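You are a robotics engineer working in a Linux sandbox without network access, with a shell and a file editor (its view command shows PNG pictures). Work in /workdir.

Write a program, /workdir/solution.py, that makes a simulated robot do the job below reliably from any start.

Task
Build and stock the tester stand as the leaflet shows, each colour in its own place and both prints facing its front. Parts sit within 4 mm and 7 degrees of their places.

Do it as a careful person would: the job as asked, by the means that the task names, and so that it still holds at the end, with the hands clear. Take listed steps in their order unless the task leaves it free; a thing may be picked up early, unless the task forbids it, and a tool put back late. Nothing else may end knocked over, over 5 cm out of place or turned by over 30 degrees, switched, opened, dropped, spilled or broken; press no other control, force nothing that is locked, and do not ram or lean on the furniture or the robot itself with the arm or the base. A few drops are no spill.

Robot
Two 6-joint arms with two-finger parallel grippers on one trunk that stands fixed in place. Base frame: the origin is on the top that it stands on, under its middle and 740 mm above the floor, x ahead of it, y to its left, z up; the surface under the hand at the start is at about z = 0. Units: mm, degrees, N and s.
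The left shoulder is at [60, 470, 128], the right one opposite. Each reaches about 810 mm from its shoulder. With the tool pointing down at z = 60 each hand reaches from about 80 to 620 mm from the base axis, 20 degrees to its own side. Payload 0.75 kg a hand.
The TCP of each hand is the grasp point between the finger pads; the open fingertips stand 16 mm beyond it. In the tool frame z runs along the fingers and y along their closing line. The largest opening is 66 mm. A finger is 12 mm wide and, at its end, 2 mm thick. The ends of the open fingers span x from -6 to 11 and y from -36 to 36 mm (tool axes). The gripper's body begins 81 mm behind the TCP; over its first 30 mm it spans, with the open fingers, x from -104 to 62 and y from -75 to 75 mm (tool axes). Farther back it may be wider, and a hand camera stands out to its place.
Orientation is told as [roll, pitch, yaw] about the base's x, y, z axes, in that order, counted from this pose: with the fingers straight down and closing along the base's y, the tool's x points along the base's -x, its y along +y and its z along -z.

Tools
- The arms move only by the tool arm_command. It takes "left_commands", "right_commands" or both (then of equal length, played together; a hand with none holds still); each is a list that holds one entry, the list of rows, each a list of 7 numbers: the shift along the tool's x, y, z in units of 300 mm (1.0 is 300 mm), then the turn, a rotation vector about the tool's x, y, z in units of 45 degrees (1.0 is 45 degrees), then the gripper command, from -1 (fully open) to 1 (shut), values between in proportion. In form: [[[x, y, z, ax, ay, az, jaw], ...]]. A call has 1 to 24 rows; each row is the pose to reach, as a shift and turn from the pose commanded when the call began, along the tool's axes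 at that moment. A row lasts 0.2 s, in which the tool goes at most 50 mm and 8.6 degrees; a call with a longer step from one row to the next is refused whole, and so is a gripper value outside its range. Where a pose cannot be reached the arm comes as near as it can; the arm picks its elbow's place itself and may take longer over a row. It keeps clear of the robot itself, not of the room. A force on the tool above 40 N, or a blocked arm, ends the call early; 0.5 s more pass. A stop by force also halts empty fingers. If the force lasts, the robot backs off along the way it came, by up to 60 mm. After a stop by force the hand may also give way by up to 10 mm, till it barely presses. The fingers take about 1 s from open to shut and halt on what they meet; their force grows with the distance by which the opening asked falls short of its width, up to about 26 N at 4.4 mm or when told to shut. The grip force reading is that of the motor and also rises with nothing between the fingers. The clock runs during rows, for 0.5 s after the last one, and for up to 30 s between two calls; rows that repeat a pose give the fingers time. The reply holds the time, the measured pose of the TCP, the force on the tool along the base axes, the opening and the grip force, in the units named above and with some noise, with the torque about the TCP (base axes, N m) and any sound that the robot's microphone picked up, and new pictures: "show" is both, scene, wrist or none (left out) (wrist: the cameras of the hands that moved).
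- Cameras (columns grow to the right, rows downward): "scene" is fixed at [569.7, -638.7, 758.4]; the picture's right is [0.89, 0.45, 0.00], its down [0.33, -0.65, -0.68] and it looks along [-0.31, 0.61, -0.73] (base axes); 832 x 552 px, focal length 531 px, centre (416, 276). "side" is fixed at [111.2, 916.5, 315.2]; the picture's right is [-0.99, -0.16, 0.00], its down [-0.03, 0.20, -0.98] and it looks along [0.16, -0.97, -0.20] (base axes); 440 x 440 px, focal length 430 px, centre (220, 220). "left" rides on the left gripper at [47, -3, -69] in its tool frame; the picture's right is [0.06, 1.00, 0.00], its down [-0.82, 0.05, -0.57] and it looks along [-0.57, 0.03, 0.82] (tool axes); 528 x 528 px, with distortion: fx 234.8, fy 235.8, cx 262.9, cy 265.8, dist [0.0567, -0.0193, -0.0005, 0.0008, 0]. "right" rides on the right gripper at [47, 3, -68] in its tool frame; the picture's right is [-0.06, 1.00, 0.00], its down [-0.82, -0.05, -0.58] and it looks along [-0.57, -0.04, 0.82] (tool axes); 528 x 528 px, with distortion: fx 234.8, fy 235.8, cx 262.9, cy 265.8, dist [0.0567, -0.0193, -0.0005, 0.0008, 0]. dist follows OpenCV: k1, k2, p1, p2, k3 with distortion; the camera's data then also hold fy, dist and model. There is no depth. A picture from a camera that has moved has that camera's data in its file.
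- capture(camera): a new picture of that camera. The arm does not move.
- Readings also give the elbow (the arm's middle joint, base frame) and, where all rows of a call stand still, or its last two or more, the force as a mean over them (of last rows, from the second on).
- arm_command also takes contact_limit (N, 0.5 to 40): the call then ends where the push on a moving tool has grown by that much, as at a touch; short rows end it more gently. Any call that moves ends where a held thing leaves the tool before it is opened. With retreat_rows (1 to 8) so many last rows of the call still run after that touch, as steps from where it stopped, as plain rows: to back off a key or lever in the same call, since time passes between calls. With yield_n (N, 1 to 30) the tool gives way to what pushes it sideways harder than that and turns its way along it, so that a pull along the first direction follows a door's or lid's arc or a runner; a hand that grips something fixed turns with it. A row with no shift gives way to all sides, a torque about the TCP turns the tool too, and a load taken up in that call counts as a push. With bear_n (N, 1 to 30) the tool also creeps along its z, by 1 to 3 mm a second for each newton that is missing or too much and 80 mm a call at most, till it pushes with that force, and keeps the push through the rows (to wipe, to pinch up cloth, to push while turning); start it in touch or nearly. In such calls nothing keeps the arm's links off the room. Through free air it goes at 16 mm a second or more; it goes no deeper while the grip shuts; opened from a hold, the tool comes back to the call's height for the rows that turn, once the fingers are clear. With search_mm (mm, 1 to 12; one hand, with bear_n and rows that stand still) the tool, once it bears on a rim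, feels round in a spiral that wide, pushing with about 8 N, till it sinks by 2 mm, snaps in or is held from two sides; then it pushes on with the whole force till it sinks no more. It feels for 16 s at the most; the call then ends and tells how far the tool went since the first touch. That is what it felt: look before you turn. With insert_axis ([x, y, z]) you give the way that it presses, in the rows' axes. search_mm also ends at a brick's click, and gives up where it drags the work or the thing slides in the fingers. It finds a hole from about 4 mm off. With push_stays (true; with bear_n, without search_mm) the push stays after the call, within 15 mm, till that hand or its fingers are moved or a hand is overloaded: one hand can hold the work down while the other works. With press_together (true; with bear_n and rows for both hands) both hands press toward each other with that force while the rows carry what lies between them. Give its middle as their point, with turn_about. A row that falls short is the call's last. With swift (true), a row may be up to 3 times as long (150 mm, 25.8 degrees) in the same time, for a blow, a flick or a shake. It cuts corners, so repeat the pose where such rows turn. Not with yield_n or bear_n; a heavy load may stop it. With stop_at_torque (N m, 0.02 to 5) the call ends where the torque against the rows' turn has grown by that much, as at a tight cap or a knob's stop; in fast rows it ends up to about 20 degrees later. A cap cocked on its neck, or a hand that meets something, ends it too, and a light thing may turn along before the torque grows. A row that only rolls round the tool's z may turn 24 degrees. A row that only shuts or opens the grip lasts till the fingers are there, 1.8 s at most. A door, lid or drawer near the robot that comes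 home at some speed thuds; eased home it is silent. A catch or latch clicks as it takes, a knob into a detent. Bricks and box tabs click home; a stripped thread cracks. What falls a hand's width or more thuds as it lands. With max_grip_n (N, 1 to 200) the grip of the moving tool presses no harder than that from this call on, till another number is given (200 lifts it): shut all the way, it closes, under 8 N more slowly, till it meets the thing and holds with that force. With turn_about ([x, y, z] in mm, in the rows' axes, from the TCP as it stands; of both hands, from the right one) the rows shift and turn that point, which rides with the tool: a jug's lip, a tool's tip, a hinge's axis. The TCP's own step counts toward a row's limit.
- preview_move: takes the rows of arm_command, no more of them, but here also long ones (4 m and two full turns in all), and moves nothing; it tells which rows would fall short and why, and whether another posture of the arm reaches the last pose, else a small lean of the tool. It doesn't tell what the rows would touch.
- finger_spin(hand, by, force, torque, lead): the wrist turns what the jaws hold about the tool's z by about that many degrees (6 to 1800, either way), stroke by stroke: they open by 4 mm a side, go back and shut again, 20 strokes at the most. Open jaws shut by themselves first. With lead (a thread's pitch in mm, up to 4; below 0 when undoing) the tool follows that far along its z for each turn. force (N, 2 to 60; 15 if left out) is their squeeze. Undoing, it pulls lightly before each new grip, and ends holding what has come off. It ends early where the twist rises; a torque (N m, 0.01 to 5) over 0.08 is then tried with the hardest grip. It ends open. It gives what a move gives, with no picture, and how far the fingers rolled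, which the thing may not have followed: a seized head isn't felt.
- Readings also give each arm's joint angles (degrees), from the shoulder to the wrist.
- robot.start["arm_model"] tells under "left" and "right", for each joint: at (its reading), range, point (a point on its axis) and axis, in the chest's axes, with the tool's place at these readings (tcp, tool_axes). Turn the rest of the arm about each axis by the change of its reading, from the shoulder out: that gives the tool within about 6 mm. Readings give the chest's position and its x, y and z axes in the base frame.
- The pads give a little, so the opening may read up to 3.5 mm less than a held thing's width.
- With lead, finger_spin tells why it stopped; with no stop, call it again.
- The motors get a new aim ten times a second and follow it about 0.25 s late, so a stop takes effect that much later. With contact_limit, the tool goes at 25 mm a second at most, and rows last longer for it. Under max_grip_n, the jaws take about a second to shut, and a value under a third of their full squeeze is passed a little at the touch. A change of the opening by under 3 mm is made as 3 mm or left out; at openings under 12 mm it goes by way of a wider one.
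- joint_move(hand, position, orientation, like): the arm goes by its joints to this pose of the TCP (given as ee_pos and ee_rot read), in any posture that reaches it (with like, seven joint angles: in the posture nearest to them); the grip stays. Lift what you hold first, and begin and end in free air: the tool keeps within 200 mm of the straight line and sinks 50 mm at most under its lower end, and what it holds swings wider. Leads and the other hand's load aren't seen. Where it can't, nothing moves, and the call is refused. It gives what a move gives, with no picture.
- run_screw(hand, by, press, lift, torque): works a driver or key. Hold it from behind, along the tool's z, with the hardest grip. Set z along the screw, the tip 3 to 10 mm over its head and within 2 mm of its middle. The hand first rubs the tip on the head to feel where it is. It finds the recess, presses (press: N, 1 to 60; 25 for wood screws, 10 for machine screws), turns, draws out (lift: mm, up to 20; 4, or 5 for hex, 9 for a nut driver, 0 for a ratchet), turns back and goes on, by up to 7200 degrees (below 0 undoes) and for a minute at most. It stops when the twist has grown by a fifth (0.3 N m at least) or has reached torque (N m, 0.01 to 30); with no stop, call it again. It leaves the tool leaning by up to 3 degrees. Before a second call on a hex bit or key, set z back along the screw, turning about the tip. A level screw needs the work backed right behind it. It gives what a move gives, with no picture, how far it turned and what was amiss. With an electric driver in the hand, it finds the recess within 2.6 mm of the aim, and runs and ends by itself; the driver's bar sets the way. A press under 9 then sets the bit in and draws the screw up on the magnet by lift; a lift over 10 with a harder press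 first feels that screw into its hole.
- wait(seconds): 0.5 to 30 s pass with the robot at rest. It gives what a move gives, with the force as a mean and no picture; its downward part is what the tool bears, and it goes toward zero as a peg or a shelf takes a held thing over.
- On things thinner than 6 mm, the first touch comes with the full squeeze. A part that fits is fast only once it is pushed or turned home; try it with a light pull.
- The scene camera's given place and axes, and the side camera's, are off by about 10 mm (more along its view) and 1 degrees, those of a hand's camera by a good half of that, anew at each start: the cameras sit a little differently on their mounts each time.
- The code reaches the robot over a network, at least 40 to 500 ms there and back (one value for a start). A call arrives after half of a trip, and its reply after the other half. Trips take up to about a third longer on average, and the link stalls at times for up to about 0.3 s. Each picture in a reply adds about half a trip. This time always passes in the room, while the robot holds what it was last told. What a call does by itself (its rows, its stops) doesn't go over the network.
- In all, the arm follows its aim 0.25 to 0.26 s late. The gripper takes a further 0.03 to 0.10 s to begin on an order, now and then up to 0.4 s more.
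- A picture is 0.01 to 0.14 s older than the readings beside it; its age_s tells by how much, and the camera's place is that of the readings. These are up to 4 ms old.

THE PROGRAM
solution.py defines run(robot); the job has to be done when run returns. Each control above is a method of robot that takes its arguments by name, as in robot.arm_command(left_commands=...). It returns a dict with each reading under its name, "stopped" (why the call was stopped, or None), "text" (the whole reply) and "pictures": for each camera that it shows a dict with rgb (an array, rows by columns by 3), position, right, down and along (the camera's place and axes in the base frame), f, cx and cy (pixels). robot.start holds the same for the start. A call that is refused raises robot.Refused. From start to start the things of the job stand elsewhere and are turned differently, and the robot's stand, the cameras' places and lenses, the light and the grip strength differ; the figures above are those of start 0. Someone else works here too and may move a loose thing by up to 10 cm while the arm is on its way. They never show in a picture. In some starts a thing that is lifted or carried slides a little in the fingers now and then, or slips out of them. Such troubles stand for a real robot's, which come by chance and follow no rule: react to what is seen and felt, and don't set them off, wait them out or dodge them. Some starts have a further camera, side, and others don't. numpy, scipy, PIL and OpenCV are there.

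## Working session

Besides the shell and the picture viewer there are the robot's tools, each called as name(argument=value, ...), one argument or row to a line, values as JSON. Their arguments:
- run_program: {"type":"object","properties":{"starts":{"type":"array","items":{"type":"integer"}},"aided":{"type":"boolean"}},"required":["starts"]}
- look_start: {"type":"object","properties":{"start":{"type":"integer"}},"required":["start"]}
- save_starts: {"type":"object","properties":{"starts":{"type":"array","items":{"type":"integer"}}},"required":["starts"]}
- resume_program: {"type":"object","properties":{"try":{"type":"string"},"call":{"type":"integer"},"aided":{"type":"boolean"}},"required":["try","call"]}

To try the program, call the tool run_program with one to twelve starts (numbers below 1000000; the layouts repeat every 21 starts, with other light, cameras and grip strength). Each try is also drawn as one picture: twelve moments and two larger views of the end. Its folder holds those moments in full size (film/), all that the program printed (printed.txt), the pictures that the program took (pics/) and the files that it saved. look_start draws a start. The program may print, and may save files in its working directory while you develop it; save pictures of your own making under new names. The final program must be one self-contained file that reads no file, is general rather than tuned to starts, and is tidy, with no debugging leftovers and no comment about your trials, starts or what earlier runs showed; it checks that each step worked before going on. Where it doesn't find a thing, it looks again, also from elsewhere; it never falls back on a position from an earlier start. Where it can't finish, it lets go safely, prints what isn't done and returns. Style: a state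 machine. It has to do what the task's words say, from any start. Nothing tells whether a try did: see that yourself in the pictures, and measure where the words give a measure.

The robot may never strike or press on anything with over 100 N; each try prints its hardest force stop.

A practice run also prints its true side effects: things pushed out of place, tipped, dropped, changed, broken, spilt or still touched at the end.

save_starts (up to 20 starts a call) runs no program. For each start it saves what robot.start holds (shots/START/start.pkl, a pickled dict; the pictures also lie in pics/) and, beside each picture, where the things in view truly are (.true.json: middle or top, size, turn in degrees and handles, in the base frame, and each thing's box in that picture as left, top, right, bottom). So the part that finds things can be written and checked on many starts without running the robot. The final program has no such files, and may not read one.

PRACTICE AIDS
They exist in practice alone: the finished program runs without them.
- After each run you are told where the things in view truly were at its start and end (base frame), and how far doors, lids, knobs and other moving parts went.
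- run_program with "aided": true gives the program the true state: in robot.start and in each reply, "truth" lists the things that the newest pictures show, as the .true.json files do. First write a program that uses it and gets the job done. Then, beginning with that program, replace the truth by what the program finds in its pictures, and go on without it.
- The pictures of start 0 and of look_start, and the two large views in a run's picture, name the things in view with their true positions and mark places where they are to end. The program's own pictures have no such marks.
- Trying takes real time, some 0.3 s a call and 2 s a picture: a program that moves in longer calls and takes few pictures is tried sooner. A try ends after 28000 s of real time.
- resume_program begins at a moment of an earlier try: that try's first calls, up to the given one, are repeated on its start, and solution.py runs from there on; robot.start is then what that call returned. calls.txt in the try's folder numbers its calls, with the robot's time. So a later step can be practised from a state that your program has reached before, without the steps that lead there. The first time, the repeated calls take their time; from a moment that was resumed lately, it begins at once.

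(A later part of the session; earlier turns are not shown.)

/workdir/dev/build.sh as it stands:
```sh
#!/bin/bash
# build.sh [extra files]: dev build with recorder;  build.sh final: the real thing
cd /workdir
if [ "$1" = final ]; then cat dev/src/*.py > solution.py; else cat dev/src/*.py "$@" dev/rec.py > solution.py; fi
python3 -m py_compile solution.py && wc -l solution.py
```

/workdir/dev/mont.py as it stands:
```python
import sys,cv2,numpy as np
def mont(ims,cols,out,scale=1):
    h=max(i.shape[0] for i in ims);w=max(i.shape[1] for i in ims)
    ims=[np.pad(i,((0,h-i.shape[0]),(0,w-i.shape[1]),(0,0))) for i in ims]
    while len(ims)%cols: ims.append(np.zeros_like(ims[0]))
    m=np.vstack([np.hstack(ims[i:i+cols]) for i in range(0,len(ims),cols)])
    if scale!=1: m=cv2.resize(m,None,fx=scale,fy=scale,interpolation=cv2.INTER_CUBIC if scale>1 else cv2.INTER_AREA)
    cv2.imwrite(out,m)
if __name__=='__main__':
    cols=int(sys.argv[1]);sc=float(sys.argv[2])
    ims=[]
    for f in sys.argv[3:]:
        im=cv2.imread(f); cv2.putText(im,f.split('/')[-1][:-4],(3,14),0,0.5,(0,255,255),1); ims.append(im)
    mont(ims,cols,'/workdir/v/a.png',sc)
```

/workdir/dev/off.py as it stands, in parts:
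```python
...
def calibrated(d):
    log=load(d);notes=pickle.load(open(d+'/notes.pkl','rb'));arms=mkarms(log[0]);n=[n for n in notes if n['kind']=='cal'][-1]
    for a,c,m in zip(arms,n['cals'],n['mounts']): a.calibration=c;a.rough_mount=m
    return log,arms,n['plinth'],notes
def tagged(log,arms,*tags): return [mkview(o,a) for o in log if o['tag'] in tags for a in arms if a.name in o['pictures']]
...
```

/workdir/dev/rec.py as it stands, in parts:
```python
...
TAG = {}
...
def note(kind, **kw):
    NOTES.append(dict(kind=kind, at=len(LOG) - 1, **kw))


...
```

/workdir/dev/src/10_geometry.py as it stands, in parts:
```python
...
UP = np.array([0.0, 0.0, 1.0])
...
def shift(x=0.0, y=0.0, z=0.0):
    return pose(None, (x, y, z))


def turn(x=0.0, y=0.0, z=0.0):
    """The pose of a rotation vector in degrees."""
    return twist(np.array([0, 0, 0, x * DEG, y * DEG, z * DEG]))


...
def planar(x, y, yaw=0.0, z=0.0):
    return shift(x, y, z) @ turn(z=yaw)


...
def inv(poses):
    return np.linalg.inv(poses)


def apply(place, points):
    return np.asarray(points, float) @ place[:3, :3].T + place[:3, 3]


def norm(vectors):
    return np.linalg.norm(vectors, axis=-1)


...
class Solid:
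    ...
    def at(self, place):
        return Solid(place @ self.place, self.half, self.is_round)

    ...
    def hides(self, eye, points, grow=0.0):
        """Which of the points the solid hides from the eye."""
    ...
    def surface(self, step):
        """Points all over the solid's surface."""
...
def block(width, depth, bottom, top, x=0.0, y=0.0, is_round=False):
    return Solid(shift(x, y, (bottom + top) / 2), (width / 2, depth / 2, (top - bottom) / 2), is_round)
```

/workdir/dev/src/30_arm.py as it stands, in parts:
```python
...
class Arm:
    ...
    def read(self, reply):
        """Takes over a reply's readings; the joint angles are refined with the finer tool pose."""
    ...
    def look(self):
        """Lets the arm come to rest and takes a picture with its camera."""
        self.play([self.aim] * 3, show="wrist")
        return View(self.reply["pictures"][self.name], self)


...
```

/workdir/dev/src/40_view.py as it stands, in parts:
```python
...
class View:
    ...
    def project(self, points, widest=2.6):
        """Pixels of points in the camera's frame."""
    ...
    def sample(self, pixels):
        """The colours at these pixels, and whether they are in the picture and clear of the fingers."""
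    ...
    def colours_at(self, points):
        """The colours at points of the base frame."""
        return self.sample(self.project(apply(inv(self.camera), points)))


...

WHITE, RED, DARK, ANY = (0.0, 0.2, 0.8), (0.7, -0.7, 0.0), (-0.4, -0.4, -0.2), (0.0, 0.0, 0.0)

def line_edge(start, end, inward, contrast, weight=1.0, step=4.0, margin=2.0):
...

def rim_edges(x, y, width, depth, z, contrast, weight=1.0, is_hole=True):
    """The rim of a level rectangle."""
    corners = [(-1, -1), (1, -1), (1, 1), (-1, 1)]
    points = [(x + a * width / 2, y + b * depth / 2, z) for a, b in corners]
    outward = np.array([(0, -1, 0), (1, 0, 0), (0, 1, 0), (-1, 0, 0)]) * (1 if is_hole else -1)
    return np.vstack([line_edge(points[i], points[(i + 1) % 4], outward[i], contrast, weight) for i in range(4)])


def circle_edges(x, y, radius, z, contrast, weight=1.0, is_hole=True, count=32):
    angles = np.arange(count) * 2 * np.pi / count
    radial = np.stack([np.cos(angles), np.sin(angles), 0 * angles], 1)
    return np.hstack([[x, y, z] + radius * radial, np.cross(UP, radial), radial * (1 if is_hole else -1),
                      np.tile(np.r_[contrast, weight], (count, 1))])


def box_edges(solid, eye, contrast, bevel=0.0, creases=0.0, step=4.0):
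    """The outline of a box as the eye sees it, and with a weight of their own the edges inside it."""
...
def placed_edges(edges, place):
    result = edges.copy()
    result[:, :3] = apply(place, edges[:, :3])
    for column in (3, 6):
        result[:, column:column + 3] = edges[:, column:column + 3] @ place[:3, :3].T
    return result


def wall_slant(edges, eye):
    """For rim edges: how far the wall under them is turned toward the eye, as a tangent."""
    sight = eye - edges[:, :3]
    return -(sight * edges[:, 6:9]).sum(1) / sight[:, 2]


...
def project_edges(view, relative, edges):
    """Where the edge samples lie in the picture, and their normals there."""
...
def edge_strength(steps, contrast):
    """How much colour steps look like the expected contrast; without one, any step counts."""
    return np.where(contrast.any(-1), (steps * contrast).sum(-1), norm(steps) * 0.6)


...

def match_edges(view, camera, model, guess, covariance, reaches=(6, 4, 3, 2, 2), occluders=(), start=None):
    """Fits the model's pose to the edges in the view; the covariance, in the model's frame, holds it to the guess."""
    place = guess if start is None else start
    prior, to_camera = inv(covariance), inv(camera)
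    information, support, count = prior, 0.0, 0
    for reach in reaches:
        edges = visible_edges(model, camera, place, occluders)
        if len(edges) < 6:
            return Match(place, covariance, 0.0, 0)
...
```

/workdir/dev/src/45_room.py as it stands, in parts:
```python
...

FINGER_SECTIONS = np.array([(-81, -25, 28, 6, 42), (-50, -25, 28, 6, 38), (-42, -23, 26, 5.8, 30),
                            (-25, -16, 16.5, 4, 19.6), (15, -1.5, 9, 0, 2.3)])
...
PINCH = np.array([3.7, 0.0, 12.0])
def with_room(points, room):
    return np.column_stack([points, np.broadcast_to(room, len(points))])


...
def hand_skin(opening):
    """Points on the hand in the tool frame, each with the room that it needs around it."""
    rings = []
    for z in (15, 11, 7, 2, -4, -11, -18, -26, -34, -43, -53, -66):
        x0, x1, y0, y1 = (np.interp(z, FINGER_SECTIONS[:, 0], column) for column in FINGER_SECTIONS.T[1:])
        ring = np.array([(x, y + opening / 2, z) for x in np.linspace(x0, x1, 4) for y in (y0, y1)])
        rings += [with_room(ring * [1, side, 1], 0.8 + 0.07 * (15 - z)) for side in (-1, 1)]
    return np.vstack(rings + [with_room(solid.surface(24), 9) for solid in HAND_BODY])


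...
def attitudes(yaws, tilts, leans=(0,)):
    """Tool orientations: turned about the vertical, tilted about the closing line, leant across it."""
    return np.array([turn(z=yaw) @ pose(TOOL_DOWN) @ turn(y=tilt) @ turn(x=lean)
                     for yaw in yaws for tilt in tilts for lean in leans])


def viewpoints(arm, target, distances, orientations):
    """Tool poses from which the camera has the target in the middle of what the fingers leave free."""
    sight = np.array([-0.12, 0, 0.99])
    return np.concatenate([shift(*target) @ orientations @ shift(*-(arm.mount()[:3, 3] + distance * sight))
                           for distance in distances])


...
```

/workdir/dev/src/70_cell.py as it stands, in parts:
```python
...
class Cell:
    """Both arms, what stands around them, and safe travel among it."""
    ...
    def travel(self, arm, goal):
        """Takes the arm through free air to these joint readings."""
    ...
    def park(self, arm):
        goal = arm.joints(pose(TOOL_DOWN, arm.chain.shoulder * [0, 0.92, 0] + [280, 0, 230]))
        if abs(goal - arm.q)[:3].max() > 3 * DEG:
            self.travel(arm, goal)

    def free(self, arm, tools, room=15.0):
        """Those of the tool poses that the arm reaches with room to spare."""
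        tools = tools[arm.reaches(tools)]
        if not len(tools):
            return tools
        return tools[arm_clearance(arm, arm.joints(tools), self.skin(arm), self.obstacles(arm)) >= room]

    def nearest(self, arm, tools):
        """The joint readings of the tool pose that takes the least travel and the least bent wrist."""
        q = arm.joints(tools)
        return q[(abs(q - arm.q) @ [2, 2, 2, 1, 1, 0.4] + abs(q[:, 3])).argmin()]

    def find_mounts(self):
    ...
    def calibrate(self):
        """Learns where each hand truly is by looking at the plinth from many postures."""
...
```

View /workdir/v/a.png

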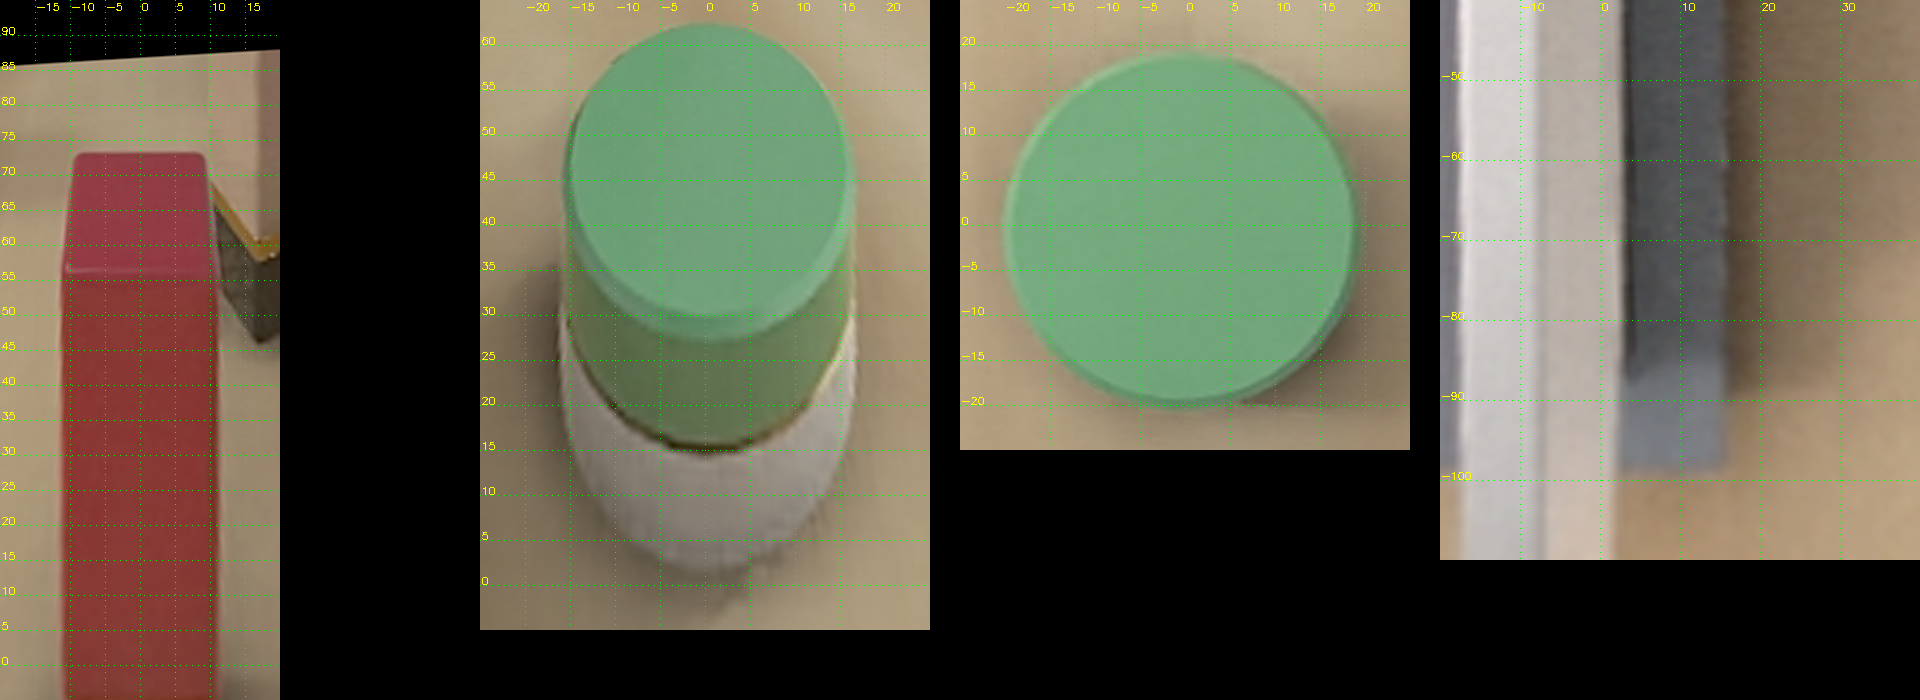

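View /workdir/v/b.png

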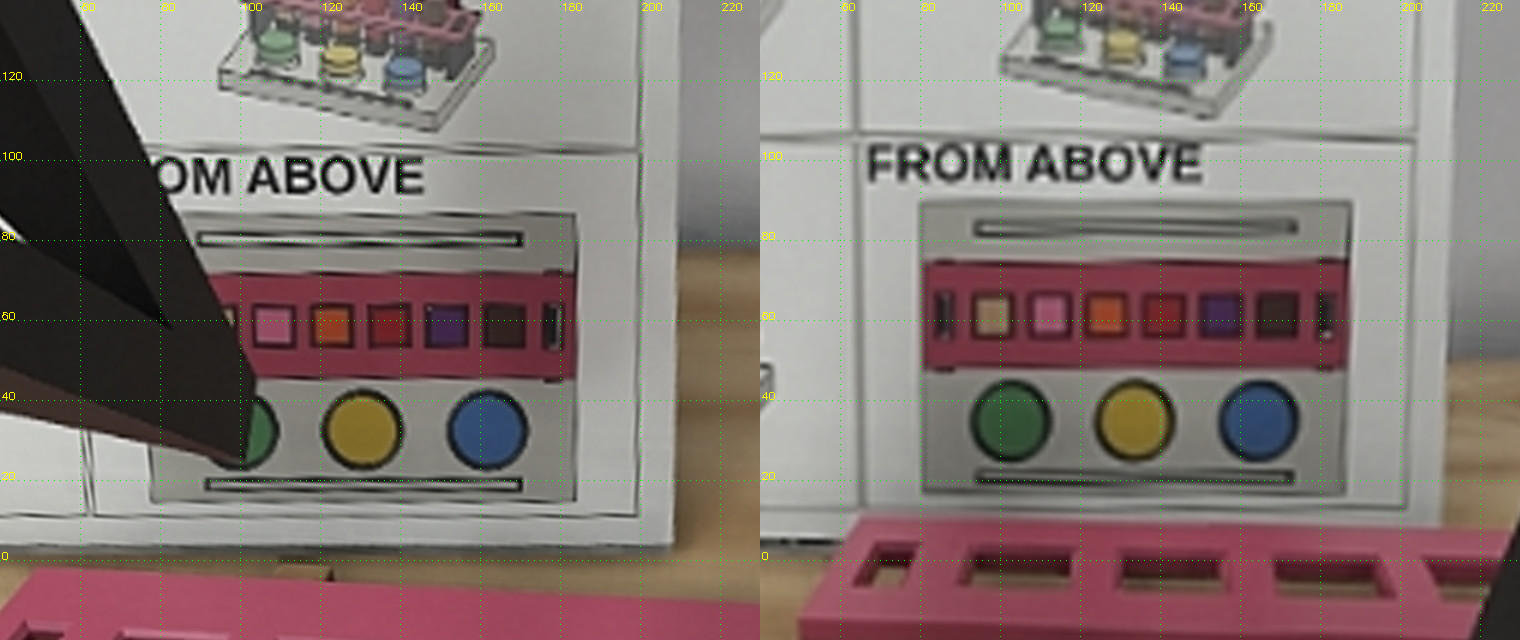

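```bash
cd /workdir; cat > /tmp/a.py <<'E'
import sys; sys.path.insert(0,'/workdir/dev')
from off import *
log,arms,P,_=calibrated('runs/010_start17');L,R=arms
v=tagged(log,arms,'red lipstick')[1]
pl=planar(357.27,-195.13,-91.06,-.36)
z=np.arange(-4,30,1.);c=v.colours_at(apply(pl,np.stack([0*z-9.5,0*z,z],1)))[0]
print([(int(a),tuple(b.astype(int).tolist())) for a,b in zip(z,c)])
E
python3 /tmp/a.py
python3 - <<'E'
s=open('/workdir/dev/src/45_room.py').read()
a=s.index('FINGER_SECTIONS =');b=s.index('PINCH =')
s=s[:a]+'''FINGER_SECTIONS = np.array([(-81, -25, 24, 4, 34), (-50, -27, 28, 5, 33), (-42, -23, 26, 5.8, 30),
                            (-25, -16, 16.5, 4, 19.6), (15, -1.5, 9, 0, 2.3)])
HAND_BODY = (block(50, 150, -100, -80), block(40, 22, -92, -66, 44), block(54, 44, -135, -83, -78),
             block(70, 40, -135, -100, -20), block(76, 76, -215, -135))
'''+s[b:]
s=s.replace("solid.surface(24), 9)","solid.surface(22), 8)")
open('/workdir/dev/src/45_room.py','w').write(s)
E
```

```text
[(-4, (88, 75, 56)), (-3, (81, 70, 52)), (-2, (76, 65, 48)), (-1, (73, 63, 47)), (0, (67, 57, 43)), (1, (57, 48, 35)), (2, (44, 36, 24)), (3, (39, 31, 21)), (4, (38, 31, 21)), (5, (40, 32, 22)), (6, (41, 33, 23)), (7, (42, 35, 24)), (8, (43, 35, 25)), (9, (43, 36, 25)), (10, (44, 36, 25)), (11, (44, 36, 26)), (12, (44, 36, 26)), (13, (44, 36, 26)), (14, (43, 35, 25)), (15, (42, 34, 23)), (16, (42, 32, 19)), (17, (52, 37, 17)), (18, (74, 52, 24)), (19, (97, 67, 30)), (20, (110, 73, 32)), (21, (114, 71, 33)), (22, (109, 60, 32)), (23, (99, 43, 26)), (24, (96, 35, 25)), (25, (97, 34, 27)), (26, (98, 33, 27)), (27, (99, 33, 27)), (28, (99, 33, 27)), (29, (101, 33, 28))]
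```

```bash
cd /workdir; cat > dev/src/50_parts.py <<'E'


# ---------------------------------------------------------------- the kit
# Plinth frame: origin under its middle, x along the lipstick row, -y toward its front.
# Every part has its origin in the middle of its underside and the plinth's axes when it is in its place.

PLINTH_TOP = 22.0
ROW_Y, HEADER_Y, STRIP_Y, POT_Y, PANEL_X = 18.0, 64.0, -68.0, -38.0, 104.0
LIPSTICK_X, POT_X = np.arange(6) * 31 - 77.5, np.array([-68.0, 0, 68])
SLOT_FLOOR, DECK_LEVEL, LIPSTICK_FLOOR, POT_FLOOR = 6.0, 62.0, 17.0, 15.0
PLINTH_BLOCK = block(232, 154, 0, PLINTH_TOP)

PLINTH_RIM = rim_edges(0, 0, 232, 154, PLINTH_TOP, WHITE, is_hole=False)
PLINTH_SLOTS = np.vstack([rim_edges(0, y, 171, 4.6, PLINTH_TOP - 1.3, WHITE) for y in (HEADER_Y, STRIP_Y)]
                         + [rim_edges(x, ROW_Y, 6.6, 56.8, PLINTH_TOP - 1.3, WHITE) for x in (-PANEL_X, PANEL_X)])
PLINTH_POCKETS = np.vstack([rim_edges(x, ROW_Y, 21.8, 21.8, PLINTH_TOP - 1.3, WHITE, 0.3) for x in LIPSTICK_X]
                           + [circle_edges(x, POT_Y, 20.8, PLINTH_TOP - 1.3, WHITE, 0.3) for x in POT_X])
DECK_HOLES = np.vstack([rim_edges(x, 0, 20.2, 20.2, 4.7, RED, 0.6) for x in LIPSTICK_X]
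                       + [rim_edges(x, 0, 7.2, 21.2, 4.7, RED, 0.6) for x in (-PANEL_X, PANEL_X)])

# Rack frame: origin under its middle, x from the side panels toward the header card.
RACK_BLOCK = block(220, 195, 0, 16)
RACK_PLACES = {"first side panel": planar(-70.5, -40, -90, 4), "second side panel": planar(-70.5, 40, -90, 4),
               "front strip": planar(19.5, 0, -90, 4), "header card": planar(94.5, 0, -90, 4)}
REST_SOLIDS = [block(136, 12, -14, 0), block(12, 80, -14, 0, -62), block(12, 80, -14, 0, 62)]

# Leaflet frame: origin at the middle of its foot, x away from the reader.
LEAFLET_SOLIDS = [block(50, 424, 0, 326, 23).at(turn(y=35)), block(130, 424, 0, 100, 135)]
LEAFLET_PAGE = shift(z=2.5) @ turn(y=35) @ turn(z=-90) @ turn(x=90)
PLAN_ON_PAGE = shift(131.5, 46.5) @ np.diag([0.4635, 0.4635, 1, 1])


def level_outline(solid, eye, contrast):
    edges = box_edges(solid, eye, contrast)
    return edges[edges[:, 5] == 0]


def plinth_outline(eye):
    return level_outline(PLINTH_BLOCK, eye, (-0.5, 0, 0.8))


def plinth_edges(eye):
    rim = PLINTH_RIM.copy()
    rim[wall_slant(rim, eye) > 0, 12] = 0.3
    holes = np.vstack([PLINTH_SLOTS, PLINTH_POCKETS])
    slant = wall_slant(holes, eye)
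    return np.vstack([rim, holes[(slant > -0.9) & (slant < np.where(holes[:, 12] < 1, 0.25, 0.7))]])


def rack_edges(eye):
    return level_outline(RACK_BLOCK, eye, BLUISH)


def leaflet_edges(eye):
    """The lower right corner of the leaflet with the red bar of its view from above."""
    corner = [line_edge((40, 0, 0), (210, 0, 0), (0, 1, 0), WHITE), line_edge((210, 0, 0), (210, 110, 0), (-1, 0, 0), WHITE)]
    bar = rim_edges(131.5, 55, 107, 26.5, 0, RED, is_hole=False)
    return placed_edges(np.vstack(corner + [bar]), LEAFLET_PAGE)


class Kind:
    """What all parts of one sort have in common."""

    solids, symmetries = (), (0,)
    width, margin = 0.0, 7.0
    lift = 25.0

    def __init__(self):
        grips = [(shift(*point) @ attitudes([azimuth], [tilt])[0] @ shift(*-PINCH), cost + tilt_cost(tilt))
                 for point, azimuth, tilts, cost in self.pinches() for tilt in tilts]
        self.grips, self.grip_costs = (np.array(column) for column in zip(*grips))
        self.skin = with_room(np.vstack([solid.surface(14) for solid in self.solids]), 2.0)

    def pinches(self):
        """Where the part may be pinched: the point, the azimuth of the tool, its tilts and a cost."""
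        raise NotImplementedError

    def edges(self, eye, colour):
        raise NotImplementedError


def tilt_cost(tilt):
    """Small tilts are best, and those that turn the camera toward the part's side."""
    return (abs(tilt + 5) / 20) ** 2 * (2 if tilt > 0 else 1)


class Panel(Kind):
    solids, symmetries = (block(6, 56, 0, 56), block(6, 20, 56, 68)), (0, 180)
    width = 6.0

    def pinches(self):
        return [((0, 0, 44), azimuth, range(-50, 41, 10), 0) for azimuth in (90, -90)]

    def edges(self, eye, colour):
        found = []
        for solid, other in zip(self.solids, self.solids[::-1]):
            edges = box_edges(solid, eye, DARK, bevel=0.4, step=3)
            beyond = eye + (edges[:, :3] - eye) * 3
            found.append(edges[~other.hides(eye, beyond, 0.8)])
        return np.vstack(found)


class Deck(Kind):
    solids, symmetries = (block(232, 56, 0, 6),), (0, 180)
    width = 56.0

    def pinches(self):
        return [((x, 0, 1), azimuth, range(-40, 31, 10), abs(x) / 8) for azimuth in (0, 180) for x in (0, -18, 18, -36, 36)]

    def edges(self, eye, colour):
        holes = DECK_HOLES.copy()
        slant = wall_slant(holes, eye)
        holes[slant > 0, 2] = 1.3
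        return np.vstack([box_edges(self.solids[0], eye, RED), holes[abs(slant) < 0.9]])


class Lipstick(Kind):
    solids, symmetries = (block(19, 19, 0, 74),), (0, 90, 180, 270)
    width = 19.0

    def pinches(self):
        return [((0, 0, 63), azimuth, (-60, -50, -40, -30, -20, -10, 0, 15, 30, 45), 0) for azimuth in (0, 90, 180, 270)]

    def edges(self, eye, colour):
        edges = box_edges(self.solids[0], eye, ANY, bevel=0.8, creases=0.4, step=3)
        edges[(edges[:, 2] < 17) & (edges[:, 12] == 1), 9:12] = DARK
        edges[(edges[:, 2] < 1) & (edges[:, 5] == 0), 12] = 0.4
        band = rim_edges(0, 0, 19, 19, 18, DARK, 1.5, step=2)
        band = band[(band[:, 6:9] * (eye - band[:, :3])).sum(1) > 0.1 * norm(eye)]
        band[:, 6:9] = -UP
        return np.vstack([edges, band])


class Pot(Kind):
    solids, symmetries = (block(40, 40, 0, 28, is_round=True),), range(0, 360, 15)
    width = 40.0
    CONTRASTS = dict(green=(-0.8, 0.7, 0), yellow=(0.35, 0.4, -0.85), blue=(-0.7, 0, 0.7))

    def pinches(self):
        return [((0, 0, 17), azimuth, range(-50, 31, 10), 0) for azimuth in range(0, 360, 15)]

    def edges(self, eye, colour):
        top, lower = (circle_edges(0, 0, radius, z, self.CONTRASTS[colour], is_hole=False, count=60)
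                      for radius, z in ((19.7, 27.3), (20, 15.4)))
        return np.where(wall_slant(top, eye)[:, None] > 0, lower, top)


class Card(Kind):
    """A white board whose print is on its -y face."""

    width = 4.0

    def __init__(self, height):
        self.height, self.solids = height, (block(170, 4, 0, height),)
        super().__init__()

    def pinches(self):
        return [((x, 0, self.height - 11), azimuth, range(-50, 41, 10), abs(x) / 25)
                for azimuth in (0, 180) for x in (0, -34, 34, -60, 60)]

    def edges(self, eye, colour):
        edges = box_edges(self.solids[0], eye, BRIGHT, creases=1.0)
        is_crease = ~edges[:, 9:12].any(1)
        on_print = (edges[:, 1] < 0) & (abs(edges[:, 4]) < 0.5) & (eye[1] < -2)
        edges[on_print, 6:9] = (self.solids[0].place[:3, 3] - edges[on_print, :3]) * [1, 0, 1] * (1 - abs(edges[on_print, 3:6]))
        edges[on_print, 6:9] /= norm(edges[on_print, 6:9])[:, None]
        edges[on_print, 9:12] = RED
        return edges[on_print | ~is_crease]


PANEL, DECK, LIPSTICK, POT, HEADER, STRIP = Panel(), Deck(), Lipstick(), Pot(), Card(135), Card(36)


class Part:
    """One part of the kit: where it is, and where it belongs in the plinth's frame."""

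    def __init__(self, name, kind, place, colour=None):
        self.name, self.kind, self.place, self.colour = name, kind, place, colour
        self.seat = None

    def solids(self):
        return [solid.at(self.place) for solid in self.kind.solids]

    def edges(self, eye):
        return self.kind.edges(eye, self.colour)
E
python3 - <<'E'
s=open('/workdir/dev/src/40_view.py').read()
s=s.replace('''WHITE, RED, DARK, ANY = (0.0, 0.2, 0.8), (0.7, -0.7, 0.0), (-0.4, -0.4, -0.2), (0.0, 0.0, 0.0)''','''WHITE, RED, BLUISH = (0.0, 0.2, 0.8), (0.7, -0.7, 0.0), (-0.8, 0.0, 0.8)
DARK, BRIGHT, ANY = (-0.4, -0.4, -0.2), (0.2, 0.4, 0.4), (0.0, 0.0, 0.0)''')
s=s.replace("weight=1.0, is_hole=True):\n    \"\"\"The rim","weight=1.0, is_hole=True, step=4.0):\n    \"\"\"The rim").replace("outward[i], contrast, weight) for","outward[i], contrast, weight, step) for")
s=s.replace('''def match_edges(''','''def edge_scores(view, edges, shifts, span):
    """How well edges in the base frame show in the view under each of the shifts, from 0 to 1."""
    to_camera = inv(view.camera)
    normals = project_edges(view, to_camera, edges)[1]
    pixels = view.project(apply(to_camera, edges[:, :3] + shifts[:, None]))
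    (inside, inside_valid), (outside, outside_valid) = (view.sample(pixels + way * normals) for way in (span, -span))
    strength, weights = edge_strength(inside - outside, edges[:, 9:12]), edges[:, 12] * (inside_valid & outside_valid)
    return (weights * strength / (abs(strength) + 12)).sum(1) / np.maximum(weights.sum(1), 0.6 * edges[:, 12].sum())


def match_edges(''')
open('/workdir/dev/src/40_view.py','w').write(s)
s=open('/workdir/dev/src/70_cell.py').read()
s+='''
    def view_of(self, arm, target, distances, orientations, room=15.0):
        """A picture of the target from the handiest of these viewpoints, or None if none is to be had."""
        tools = self.free(arm, viewpoints(arm, target, distances, orientations), room)
        if not len(tools):
            return None
        self.travel(arm, self.nearest(arm, tools))
        return arm.look()
'''
open('/workdir/dev/src/70_cell.py','w').write(s)
E
cat > dev/exp6.py <<'E'
def run(robot):
    c=Cell(robot);L,R=c.arms
    c.find_mounts();TAG['tag']='cal';c.calibrate()
    note('cal',cals=[a.calibration for a in c.arms],mounts=[a.rough_mount for a in c.arms],plinth=c.plinth)
    TAG['tag']='survey'
    def sweep(a,spots):
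        for x,y,d in spots:
            for att in (attitudes([0],[0]),attitudes((-20,0,20),(-12,0,12),(-12,0,12)),attitudes((-30,0,30),(-25,0,25),(-25,0,25))):
                if c.view_of(a,(x,y,0),(d,),att): break
            else: print('none',x,y)
    sweep(R,[(100,-110,330),(270,-130,330),(440,-130,330),(550,-230,330),(500,-380,330),(370,-390,330),(230,-390,330),(80,-300,330)])
    TAG['tag']='leaflet'
    if not c.view_of(R,(520,-110,50),(280,),attitudes((0,20),(-25,))): print('no leaflet view')
    TAG['tag']='survey'
    c.park(R)
    sweep(L,[(90,130,330),(220,230,340),(350,230,340),(470,100,330)])
E
dev/build.sh dev/exp6.py; python3 -c "
import sys;sys.path.insert(0,'dev')
from off import *
print(len(POT.grips),len(HEADER.skin),len(hand_skin(66)))"
```

```text
1176 solution.py
216 308 458
```

run_program(
  starts=[0,1,4,5,8,11,14,15],
  aided=true,
)

```text
start 0: the program ran to its end; ended at 197 s after 67 calls; force stops 0; side effects: none; picture: runs/011_start0/film.png
truly, at the start (base frame, mm): tester plinth middle [319.0, 80.0, 11.0], turned 166.0 degrees; side panel middle [266.0, 340.0, 38.0], turned -90.0 degrees; side panel middle [266.0, 260.0, 38.0], turned -90.0 degrees; header card middle [431.0, 300.0, 72.0], turned -90.0 degrees; front strip middle [356.0, 300.0, 22.0], turned -90.0 degrees; lipstick deck middle [430.0, -257.0, 17.0], turned -105.0 degrees; beige lipstick middle [410.0, -76.0, 37.0], turned 106.0 degrees; pink lipstick middle [154.0, -94.0, 37.0], turned -122.0 degrees; orange lipstick middle [129.0, -136.0, 37.0], turned -53.0 degrees; red lipstick middle [88.0, -274.0, 37.0], turned -135.0 degrees; purple lipstick middle [69.0, -180.0, 37.0], turned -110.0 degrees; brown lipstick middle [221.0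, -180.0, 37.0], turned 126.0 degrees; green balm pot middle [584.0, -211.0, 14.0], turned -85.0 degrees; yellow balm pot middle [258.0, -325.0, 14.0], turned 178.0 degrees; blue balm pot middle [314.0, -121.0, 14.0], turned -85.0 degrees; wooden rest middle [430.0, -257.0, 7.0], turned -105.0 degrees
truly, at the end (base frame, mm): tester plinth middle [319.0, 80.0, 11.0], turned 166.0 degrees; side panel middle [266.0, 340.0, 38.0], turned -90.0 degrees; side panel middle [266.0, 260.0, 38.0], turned -90.0 degrees; header card middle [431.0, 300.0, 72.0], turned -90.0 degrees; front strip middle [356.0, 300.0, 22.0], turned -90.0 degrees; lipstick deck middle [430.0, -257.0, 17.0], turned -105.0 degrees; beige lipstick middle [410.0, -76.0, 37.0], turned 106.0 degrees; pink lipstick middle [154.0, -94.0, 37.0], turned -122.0 degrees; orange lipstick middle [129.0, -136.0, 37.0], turned -53.0 degrees; red lipstick middle [88.0, -274.0, 37.0], turned -135.0 degrees; purple lipstick middle [69.0, -180.0, 37.0], turned -110.0 degrees; brown lipstick middle [221.0, -180.0, 37.0], turned 126.0 degrees; green balm pot middle [584.0, -211.0, 14.0], turned -85.0 degrees; yellow balm pot middle [258.0, -325.0, 14.0], turned 178.0 degrees; blue balm pot middle [314.0, -121.0, 14.0], turned -85.0 degrees; leaflet middle [611.0, 113.0, 133.0], turned -93.0 degrees
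left [0.8 0.9 0.8 0.6 0.5 0.8 0.8 1.3 0.6]
right [1.1 1.3 1.2 1.  0.6 1.3 0.9 0.7 0.7 0.9 1.3 1.3 1.4 1.5 0.6 0.8 2. ]
calls 68 pictures 35 cpu 31 t 197.0

start 1: the program ran to its end; ended at 157 s after 67 calls; force stops 0; side effects: none; picture: runs/011_start1/film.png
truly, at the start (base frame, mm): tester plinth middle [275.0, 40.0, 11.0], turned -13.0 degrees; side panel middle [166.0, 340.0, 38.0], turned -90.0 degrees; side panel middle [166.0, 260.0, 38.0], turned -90.0 degrees; header card middle [331.0, 300.0, 72.0], turned -90.0 degrees; front strip middle [256.0, 300.0, 22.0], turned -90.0 degrees; lipstick deck middle [361.0, -197.0, 17.0], turned -89.0 degrees; beige lipstick middle [188.0, -279.0, 37.0], turned 98.0 degrees; pink lipstick middle [278.0, -224.0, 37.0], turned -51.0 degrees; orange lipstick middle [227.0, -307.0, 37.0], turned 58.0 degrees; red lipstick middle [103.0, 58.0, 37.0], turned 70.0 degrees; purple lipstick middle [71.0, -131.0, 37.0], turned -102.0 degrees; brown lipstick middle [162.0, -88.0, 37.0], turned 88.0 degrees; green balm pot middle [454.0, -348.0, 14.0], turned 123.0 degrees; yellow balm pot middle [141.0, -186.0, 14.0], turned -1.0 degrees; blue balm pot middle [309.0, -386.0, 14.0], turned -37.0 degrees; leaflet middle [538.0, -24.0, 133.0], turned -89.0 degrees
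truly, at the end (base frame, mm): tester plinth middle [275.0, 40.0, 11.0], turned -13.0 degrees; side panel middle [166.0, 340.0, 38.0], turned -90.0 degrees; side panel middle [166.0, 260.0, 38.0], turned -90.0 degrees; header card middle [331.0, 300.0, 72.0], turned -90.0 degrees; front strip middle [256.0, 300.0, 22.0], turned -90.0 degrees; lipstick deck middle [361.0, -197.0, 17.0], turned -89.0 degrees; beige lipstick middle [188.0, -279.0, 37.0], turned 98.0 degrees; pink lipstick middle [278.0, -224.0, 37.0], turned -51.0 degrees; orange lipstick middle [227.0, -307.0, 37.0], turned 58.0 degrees; red lipstick middle [103.0, 58.0, 37.0], turned 70.0 degrees; purple lipstick middle [71.0, -131.0, 37.0], turned -102.0 degrees; brown lipstick middle [162.0, -88.0, 37.0], turned 88.0 degrees; green balm pot middle [454.0, -348.0, 14.0], turned 123.0 degrees; yellow balm pot middle [141.0, -186.0, 14.0], turned -1.0 degrees; blue balm pot middle [309.0, -386.0, 14.0], turned -37.0 degrees; leaflet middle [538.0, -24.0, 133.0], turned -89.0 degrees
left [0.9 0.6 0.7 0.5 0.6 0.7 0.4 0.8 0.7]
right [0.9 0.6 0.7 0.6 0.6 0.8 0.4 0.9 0.6 0.7 0.9 0.9 0.9 1.1 1.4 0.9 0.8 1.5]
calls 68 pictures 35 cpu 27 t 156.7

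start 4: the program ran to its end; ended at 89 s after 31 calls; force stops 0; side effects: none; picture: runs/011_start4/film.png
truly, at the start (base frame, mm): tester plinth middle [161.0, 20.0, 11.0], turned 82.0 degrees; side panel middle [216.0, 340.0, 38.0], turned -90.0 degrees; side panel middle [216.0, 260.0, 38.0], turned -90.0 degrees; header card middle [381.0, 300.0, 72.0], turned -90.0 degrees; front strip middle [306.0, 300.0, 22.0], turned -90.0 degrees; lipstick deck middle [375.0, -210.0, 17.0], turned -88.0 degrees; beige lipstick middle [488.0, -399.0, 37.0], turned 58.0 degrees; pink lipstick middle [160.0, -195.0, 37.0], turned -90.0 degrees; orange lipstick middle [299.0, 32.0, 37.0], turned 29.0 degrees; red lipstick middle [178.0, -241.0, 37.0], turned -101.0 degrees; purple lipstick middle [159.0, -337.0, 37.0], turned 145.0 degrees; brown lipstick middle [300.0, -149.0, 37.0], turned 28.0 degrees; green balm pot middle [58.0, -190.0, 14.0], turned 25.0 degrees; yellow balm pot middle [317.0, -405.0, 14.0], turned -136.0 degrees; blue balm pot middle [280.0, -258.0, 14.0], turned 106.0 degrees; leaflet middle [574.0, 24.0, 133.0], turned -87.0 degrees
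truly, at the end (base frame, mm): tester plinth middle [161.0, 20.0, 11.0], turned 82.0 degrees; side panel middle [216.0, 340.0, 38.0], turned -90.0 degrees; side panel middle [216.0, 260.0, 38.0], turned -90.0 degrees; header card middle [381.0, 300.0, 72.0], turned -90.0 degrees; front strip middle [306.0, 300.0, 22.0], turned -90.0 degrees; lipstick deck middle [375.0, -210.0, 17.0], turned -88.0 degrees; beige lipstick middle [488.0, -399.0, 37.0], turned 58.0 degrees; pink lipstick middle [160.0, -195.0, 37.0], turned -90.0 degrees; orange lipstick middle [299.0, 32.0, 37.0], turned 29.0 degrees; red lipstick middle [178.0, -241.0, 37.0], turned -101.0 degrees; purple lipstick middle [159.0, -337.0, 37.0], turned 145.0 degrees; brown lipstick middle [300.0, -149.0, 37.0], turned 28.0 degrees; green balm pot middle [58.0, -190.0, 14.0], turned 25.0 degrees; yellow balm pot middle [317.0, -405.0, 14.0], turned -136.0 degrees; blue balm pot middle [280.0, -258.0, 14.0], turned 106.0 degrees; round overcap middle [262.0, 581.0, 15.0], turned -90.0 degrees
left [1.1 0.6 1.9 0.6 0.6 1.  0.9 1.  0.8]
Traceback (most recent call last):
  File "solution.py", line 1171, in run
    _run(Recorder(robot))
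    ~~~~^^^^^^^^^^^^^^^^^
  File "solution.py", line 1116, in run
    c.find_mounts();TAG['tag']='cal';c.calibrate()
                                     ~~~~~~~~~~~^^
  File "solution.py", line 1093, in calibrate
    view, match = self.first_sight_of_plinth(arm)
                  ~~~~~~~~~~~~~~~~~~~~~~~~~~^^^^^
  File "solution.py", line 1086, in first_sight_of_plinth
    raise Setback("the plinth is not to be seen")
<run_path>.Setback: the plinth is not to be seen
calls 32 pictures 18 cpu 20 t 88.3

start 5: the program ran to its end; ended at 175 s after 66 calls; force stops 0; side effects: none; picture: runs/011_start5/film.png
truly, at the start (base frame, mm): tester plinth middle [311.0, -60.0, 11.0], turned -90.0 degrees; side panel middle [266.0, 240.0, 38.0], turned -90.0 degrees; side panel middle [266.0, 160.0, 38.0], turned -90.0 degrees; header card middle [431.0, 200.0, 72.0], turned -90.0 degrees; front strip middle [356.0, 200.0, 22.0], turned -90.0 degrees; lipstick deck middle [375.0, -333.0, 17.0], turned -95.0 degrees; beige lipstick middle [214.0, -206.0, 37.0], turned -44.0 degrees; pink lipstick middle [114.0, -194.0, 37.0], turned -171.0 degrees; orange lipstick middle [443.0, -135.0, 37.0], turned 106.0 degrees; red lipstick middle [262.0, -207.0, 37.0], turned -162.0 degrees; purple lipstick middle [430.0, -88.0, 37.0], turned 154.0 degrees; brown lipstick middle [533.0, -419.0, 37.0], turned -178.0 degrees; green balm pot middle [364.0, -526.0, 14.0], turned 20.0 degrees; yellow balm pot middle [214.0, -411.0, 14.0], turned -77.0 degrees; blue balm pot middle [283.0, -280.0, 14.0], turned -173.0 degrees; gold pump middle [409.0, 560.0, 51.0], turned -90.0 degrees
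truly, at the end (base frame, mm): tester plinth middle [311.0, -60.0, 11.0], turned -90.0 degrees; side panel middle [266.0, 240.0, 38.0], turned -90.0 degrees; side panel middle [266.0, 160.0, 38.0], turned -90.0 degrees; header card middle [431.0, 200.0, 72.0], turned -90.0 degrees; front strip middle [356.0, 200.0, 22.0], turned -90.0 degrees; lipstick deck middle [375.0, -333.0, 17.0], turned -95.0 degrees; beige lipstick middle [214.0, -206.0, 37.0], turned -44.0 degrees; pink lipstick middle [114.0, -194.0, 37.0], turned -171.0 degrees; orange lipstick middle [443.0, -135.0, 37.0], turned 106.0 degrees; red lipstick middle [262.0, -207.0, 37.0], turned -162.0 degrees; purple lipstick middle [430.0, -88.0, 37.0], turned 154.0 degrees; brown lipstick middle [533.0, -419.0, 37.0], turned -178.0 degrees; green balm pot middle [364.0, -526.0, 14.0], turned 20.0 degrees; yellow balm pot middle [214.0, -411.0, 14.0], turned -77.0 degrees; blue balm pot middle [283.0, -280.0, 14.0], turned -173.0 degrees; wooden rest middle [375.0, -333.0, 7.0], turned -95.0 degrees
left [0.6 0.5 1.  0.6 0.4 0.6 0.4 0.4 0.5]
right [1.1 0.8 1.2 0.6 0.5 0.6 0.7 0.6 0.7 1.1 2.  1.  0.7 3.4 1.8 1.8 1.2 2.3]
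calls 67 pictures 35 cpu 30 t 175.1

start 8: the program ran to its end; ended at 175 s after 66 calls; force stops 0; side effects: none; picture: runs/011_start8/film.png
truly, at the start (base frame, mm): tester plinth middle [360.0, -19.0, 11.0], turned -13.0 degrees; side panel middle [266.0, 240.0, 38.0], turned -90.0 degrees; side panel middle [266.0, 160.0, 38.0], turned -90.0 degrees; header card middle [431.0, 200.0, 72.0], turned -90.0 degrees; front strip middle [356.0, 200.0, 22.0], turned -90.0 degrees; lipstick deck middle [451.0, -295.0, 17.0], turned -90.0 degrees; beige lipstick middle [288.0, -309.0, 37.0], turned 93.0 degrees; pink lipstick middle [154.0, -132.0, 37.0], turned 80.0 degrees; orange lipstick middle [533.0, -313.0, 37.0], turned 81.0 degrees; red lipstick middle [141.0, -259.0, 37.0], turned 66.0 degrees; purple lipstick middle [329.0, -379.0, 37.0], turned 140.0 degrees; brown lipstick middle [283.0, -150.0, 37.0], turned 56.0 degrees; green balm pot middle [459.0, -485.0, 14.0], turned -5.0 degrees; yellow balm pot middle [180.0, -360.0, 14.0], turned 3.0 degrees; blue balm pot middle [344.0, -218.0, 14.0], turned 144.0 degrees; wooden rest middle [451.0, -295.0, 7.0], turned -90.0 degrees
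truly, at the end (base frame, mm): tester plinth middle [360.0, -19.0, 11.0], turned -13.0 degrees; side panel middle [266.0, 240.0, 38.0], turned -90.0 degrees; side panel middle [266.0, 160.0, 38.0], turned -90.0 degrees; header card middle [431.0, 200.0, 72.0], turned -90.0 degrees; front strip middle [356.0, 200.0, 22.0], turned -90.0 degrees; lipstick deck middle [451.0, -295.0, 17.0], turned -90.0 degrees; beige lipstick middle [288.0, -309.0, 37.0], turned 93.0 degrees; pink lipstick middle [154.0, -132.0, 37.0], turned 80.0 degrees; orange lipstick middle [533.0, -313.0, 37.0], turned 81.0 degrees; red lipstick middle [141.0, -259.0, 37.0], turned 66.0 degrees; purple lipstick middle [329.0, -379.0, 37.0], turned 140.0 degrees; brown lipstick middle [283.0, -150.0, 37.0], turned 56.0 degrees; green balm pot middle [459.0, -485.0, 14.0], turned -5.0 degrees; yellow balm pot middle [180.0, -360.0, 14.0], turned 3.0 degrees; blue balm pot middle [344.0, -218.0, 14.0], turned 144.0 degrees; leaflet middle [606.0, -56.0, 133.0], turned -89.0 degrees
left [1.  0.6 0.6 0.5 0.3 0.5 0.5 0.5 0.9]
right [1.  0.6 0.6 0.5 0.3 0.5 0.5 0.4 0.9 0.7 0.5 0.5 1.  0.2 0.4 0.8 0.6 0.5]
calls 67 pictures 35 cpu 28 t 175.2

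start 11: the program ran to its end; ended at 165 s after 67 calls; force stops 0; side effects: none; picture: runs/011_start11/film.png
truly, at the start (base frame, mm): tester plinth middle [271.0, 98.0, 11.0], turned -4.0 degrees; side panel middle [166.0, 340.0, 38.0], turned -90.0 degrees; side panel middle [166.0, 260.0, 38.0], turned -90.0 degrees; header card middle [331.0, 300.0, 72.0], turned -90.0 degrees; front strip middle [256.0, 300.0, 22.0], turned -90.0 degrees; lipstick deck middle [357.0, -201.0, 17.0], turned -88.0 degrees; beige lipstick middle [63.0, -103.0, 37.0], turned 139.0 degrees; pink lipstick middle [201.0, -348.0, 37.0], turned 129.0 degrees; orange lipstick middle [309.0, -42.0, 37.0], turned 156.0 degrees; red lipstick middle [224.0, -15.0, 37.0], turned 20.0 degrees; purple lipstick middle [251.0, -344.0, 37.0], turned -174.0 degrees; brown lipstick middle [163.0, -236.0, 37.0], turned -75.0 degrees; green balm pot middle [176.0, -182.0, 14.0], turned -96.0 degrees; yellow balm pot middle [-21.0, -240.0, 14.0], turned 53.0 degrees; blue balm pot middle [148.0, -301.0, 14.0], turned -80.0 degrees; wooden rest middle [357.0, -201.0, 7.0], turned -88.0 degrees
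truly, at the end (base frame, mm): tester plinth middle [271.0, 98.0, 11.0], turned -4.0 degrees; side panel middle [166.0, 340.0, 38.0], turned -90.0 degrees; side panel middle [166.0, 260.0, 38.0], turned -90.0 degrees; header card middle [331.0, 300.0, 72.0], turned -90.0 degrees; front strip middle [256.0, 300.0, 22.0], turned -90.0 degrees; lipstick deck middle [357.0, -201.0, 17.0], turned -88.0 degrees; beige lipstick middle [63.0, -103.0, 37.0], turned 139.0 degrees; pink lipstick middle [201.0, -348.0, 37.0], turned 129.0 degrees; orange lipstick middle [309.0, -42.0, 37.0], turned 156.0 degrees; red lipstick middle [224.0, -15.0, 37.0], turned 20.0 degrees; purple lipstick middle [251.0, -344.0, 37.0], turned -174.0 degrees; brown lipstick middle [163.0, -236.0, 37.0], turned -75.0 degrees; green balm pot middle [176.0, -182.0, 14.0], turned -96.0 degrees; yellow balm pot middle [-21.0, -240.0, 14.0], turned 53.0 degrees; blue balm pot middle [148.0, -301.0, 14.0], turned -80.0 degrees; leaflet middle [531.0, 56.0, 133.0], turned -92.0 degrees
left [0.6 0.4 0.6 0.4 0.7 0.6 0.8 0.6 0.5]
right [0.7 0.6 0.6 0.5 1.3 0.5 0.6 0.9 0.5 0.7 1.1 0.9 0.2 0.7 0.8 0.9 0.6 0.8]
calls 68 pictures 35 cpu 27 t 164.9

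start 14: the program ran to its end; ended at 200 s after 73 calls; force stops 0; side effects: none; picture: runs/011_start14/film.png
truly, at the start (base frame, mm): tester plinth middle [213.0, 106.0, 11.0], turned 179.0 degrees; side panel middle [166.0, 340.0, 38.0], turned -90.0 degrees; side panel middle [166.0, 260.0, 38.0], turned -90.0 degrees; header card middle [331.0, 300.0, 72.0], turned -90.0 degrees; front strip middle [256.0, 300.0, 22.0], turned -90.0 degrees; lipstick deck middle [339.0, -198.0, 17.0], turned -85.0 degrees; beige lipstick middle [237.0, -258.0, 37.0], turned 17.0 degrees; pink lipstick middle [230.0, -23.0, 37.0], turned 39.0 degrees; orange lipstick middle [189.0, -75.0, 37.0], turned -77.0 degrees; red lipstick middle [114.0, -70.0, 37.0], turned 47.0 degrees; purple lipstick middle [320.0, -8.0, 37.0], turned 21.0 degrees; brown lipstick middle [438.0, -204.0, 37.0], turned 135.0 degrees; green balm pot middle [390.0, 60.0, 14.0], turned -162.0 degrees; yellow balm pot middle [303.0, -383.0, 14.0], turned 166.0 degrees; blue balm pot middle [198.0, -314.0, 14.0], turned 152.0 degrees; wooden rest middle [339.0, -198.0, 7.0], turned -85.0 degrees
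truly, at the end (base frame, mm): tester plinth middle [213.0, 106.0, 11.0], turned 179.0 degrees; side panel middle [166.0, 340.0, 38.0], turned -90.0 degrees; side panel middle [166.0, 260.0, 38.0], turned -90.0 degrees; header card middle [331.0, 300.0, 72.0], turned -90.0 degrees; front strip middle [256.0, 300.0, 22.0], turned -90.0 degrees; lipstick deck middle [339.0, -198.0, 17.0], turned -85.0 degrees; beige lipstick middle [237.0, -258.0, 37.0], turned 17.0 degrees; pink lipstick middle [230.0, -23.0, 37.0], turned 39.0 degrees; orange lipstick middle [189.0, -75.0, 37.0], turned -77.0 degrees; red lipstick middle [114.0, -70.0, 37.0], turned 47.0 degrees; purple lipstick middle [320.0, -8.0, 37.0], turned 21.0 degrees; brown lipstick middle [438.0, -204.0, 37.0], turned 135.0 degrees; green balm pot middle [390.0, 60.0, 14.0], turned -162.0 degrees; yellow balm pot middle [303.0, -383.0, 14.0], turned 166.0 degrees; blue balm pot middle [198.0, -314.0, 14.0], turned 152.0 degrees; leaflet middle [532.0, 38.0, 133.0], turned -91.0 degrees
left [0.6 0.8 1.1 0.6 1.  1.1 1.8 0.5 0.9]
right [0.5 0.9 1.1 0.9 1.  1.2 2.  0.7 1.  1.3 2.9 1.4 1.8 1.2 2.2 0.6]
calls 74 pictures 38 cpu 35 t 199.8

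start 15: the program ran to its end; ended at 176 s after 67 calls; force stops 0; side effects: none; picture: runs/011_start15/film.png
truly, at the start (base frame, mm): tester plinth middle [182.0, -24.0, 11.0], turned -70.0 degrees; side panel middle [216.0, 290.0, 38.0], turned -90.0 degrees; side panel middle [216.0, 210.0, 38.0], turned -90.0 degrees; header card middle [381.0, 250.0, 72.0], turned -90.0 degrees; front strip middle [306.0, 250.0, 22.0], turned -90.0 degrees; lipstick deck middle [382.0, -248.0, 17.0], turned -85.0 degrees; beige lipstick middle [97.0, -238.0, 37.0], turned -55.0 degrees; pink lipstick middle [524.0, -338.0, 37.0], turned 80.0 degrees; orange lipstick middle [403.0, -74.0, 37.0], turned 117.0 degrees; red lipstick middle [388.0, 39.0, 37.0], turned 129.0 degrees; purple lipstick middle [244.0, -228.0, 37.0], turned -89.0 degrees; brown lipstick middle [311.0, -235.0, 37.0], turned 5.0 degrees; green balm pot middle [343.0, -55.0, 14.0], turned 65.0 degrees; yellow balm pot middle [312.0, -413.0, 14.0], turned 66.0 degrees; blue balm pot middle [162.0, -238.0, 14.0], turned 56.0 degrees; wooden rest middle [382.0, -248.0, 7.0], turned -85.0 degrees
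truly, at the end (base frame, mm): tester plinth middle [182.0, -24.0, 11.0], turned -70.0 degrees; side panel middle [216.0, 290.0, 38.0], turned -90.0 degrees; side panel middle [216.0, 210.0, 38.0], turned -90.0 degrees; header card middle [381.0, 250.0, 72.0], turned -90.0 degrees; front strip middle [306.0, 250.0, 22.0], turned -90.0 degrees; lipstick deck middle [382.0, -248.0, 17.0], turned -85.0 degrees; beige lipstick middle [97.0, -238.0, 37.0], turned -55.0 degrees; pink lipstick middle [524.0, -338.0, 37.0], turned 80.0 degrees; orange lipstick middle [403.0, -74.0, 37.0], turned 117.0 degrees; red lipstick middle [388.0, 39.0, 37.0], turned 129.0 degrees; purple lipstick middle [244.0, -228.0, 37.0], turned -89.0 degrees; brown lipstick middle [311.0, -235.0, 37.0], turned 5.0 degrees; green balm pot middle [343.0, -55.0, 14.0], turned 65.0 degrees; yellow balm pot middle [312.0, -413.0, 14.0], turned 66.0 degrees; blue balm pot middle [162.0, -238.0, 14.0], turned 56.0 degrees; leaflet middle [572.0, -20.0, 133.0], turned -88.0 degrees
left [0.3 0.5 0.4 0.3 0.2 0.8 0.5 0.6]
right [0.4 0.5 0.5 0.3 0.2 0.6 0.6 0.7 1.5 0.7 0.7 1.1 0.7 1.  0.9 0.7 0.7]
calls 68 pictures 35 cpu 27 t 175.3
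```

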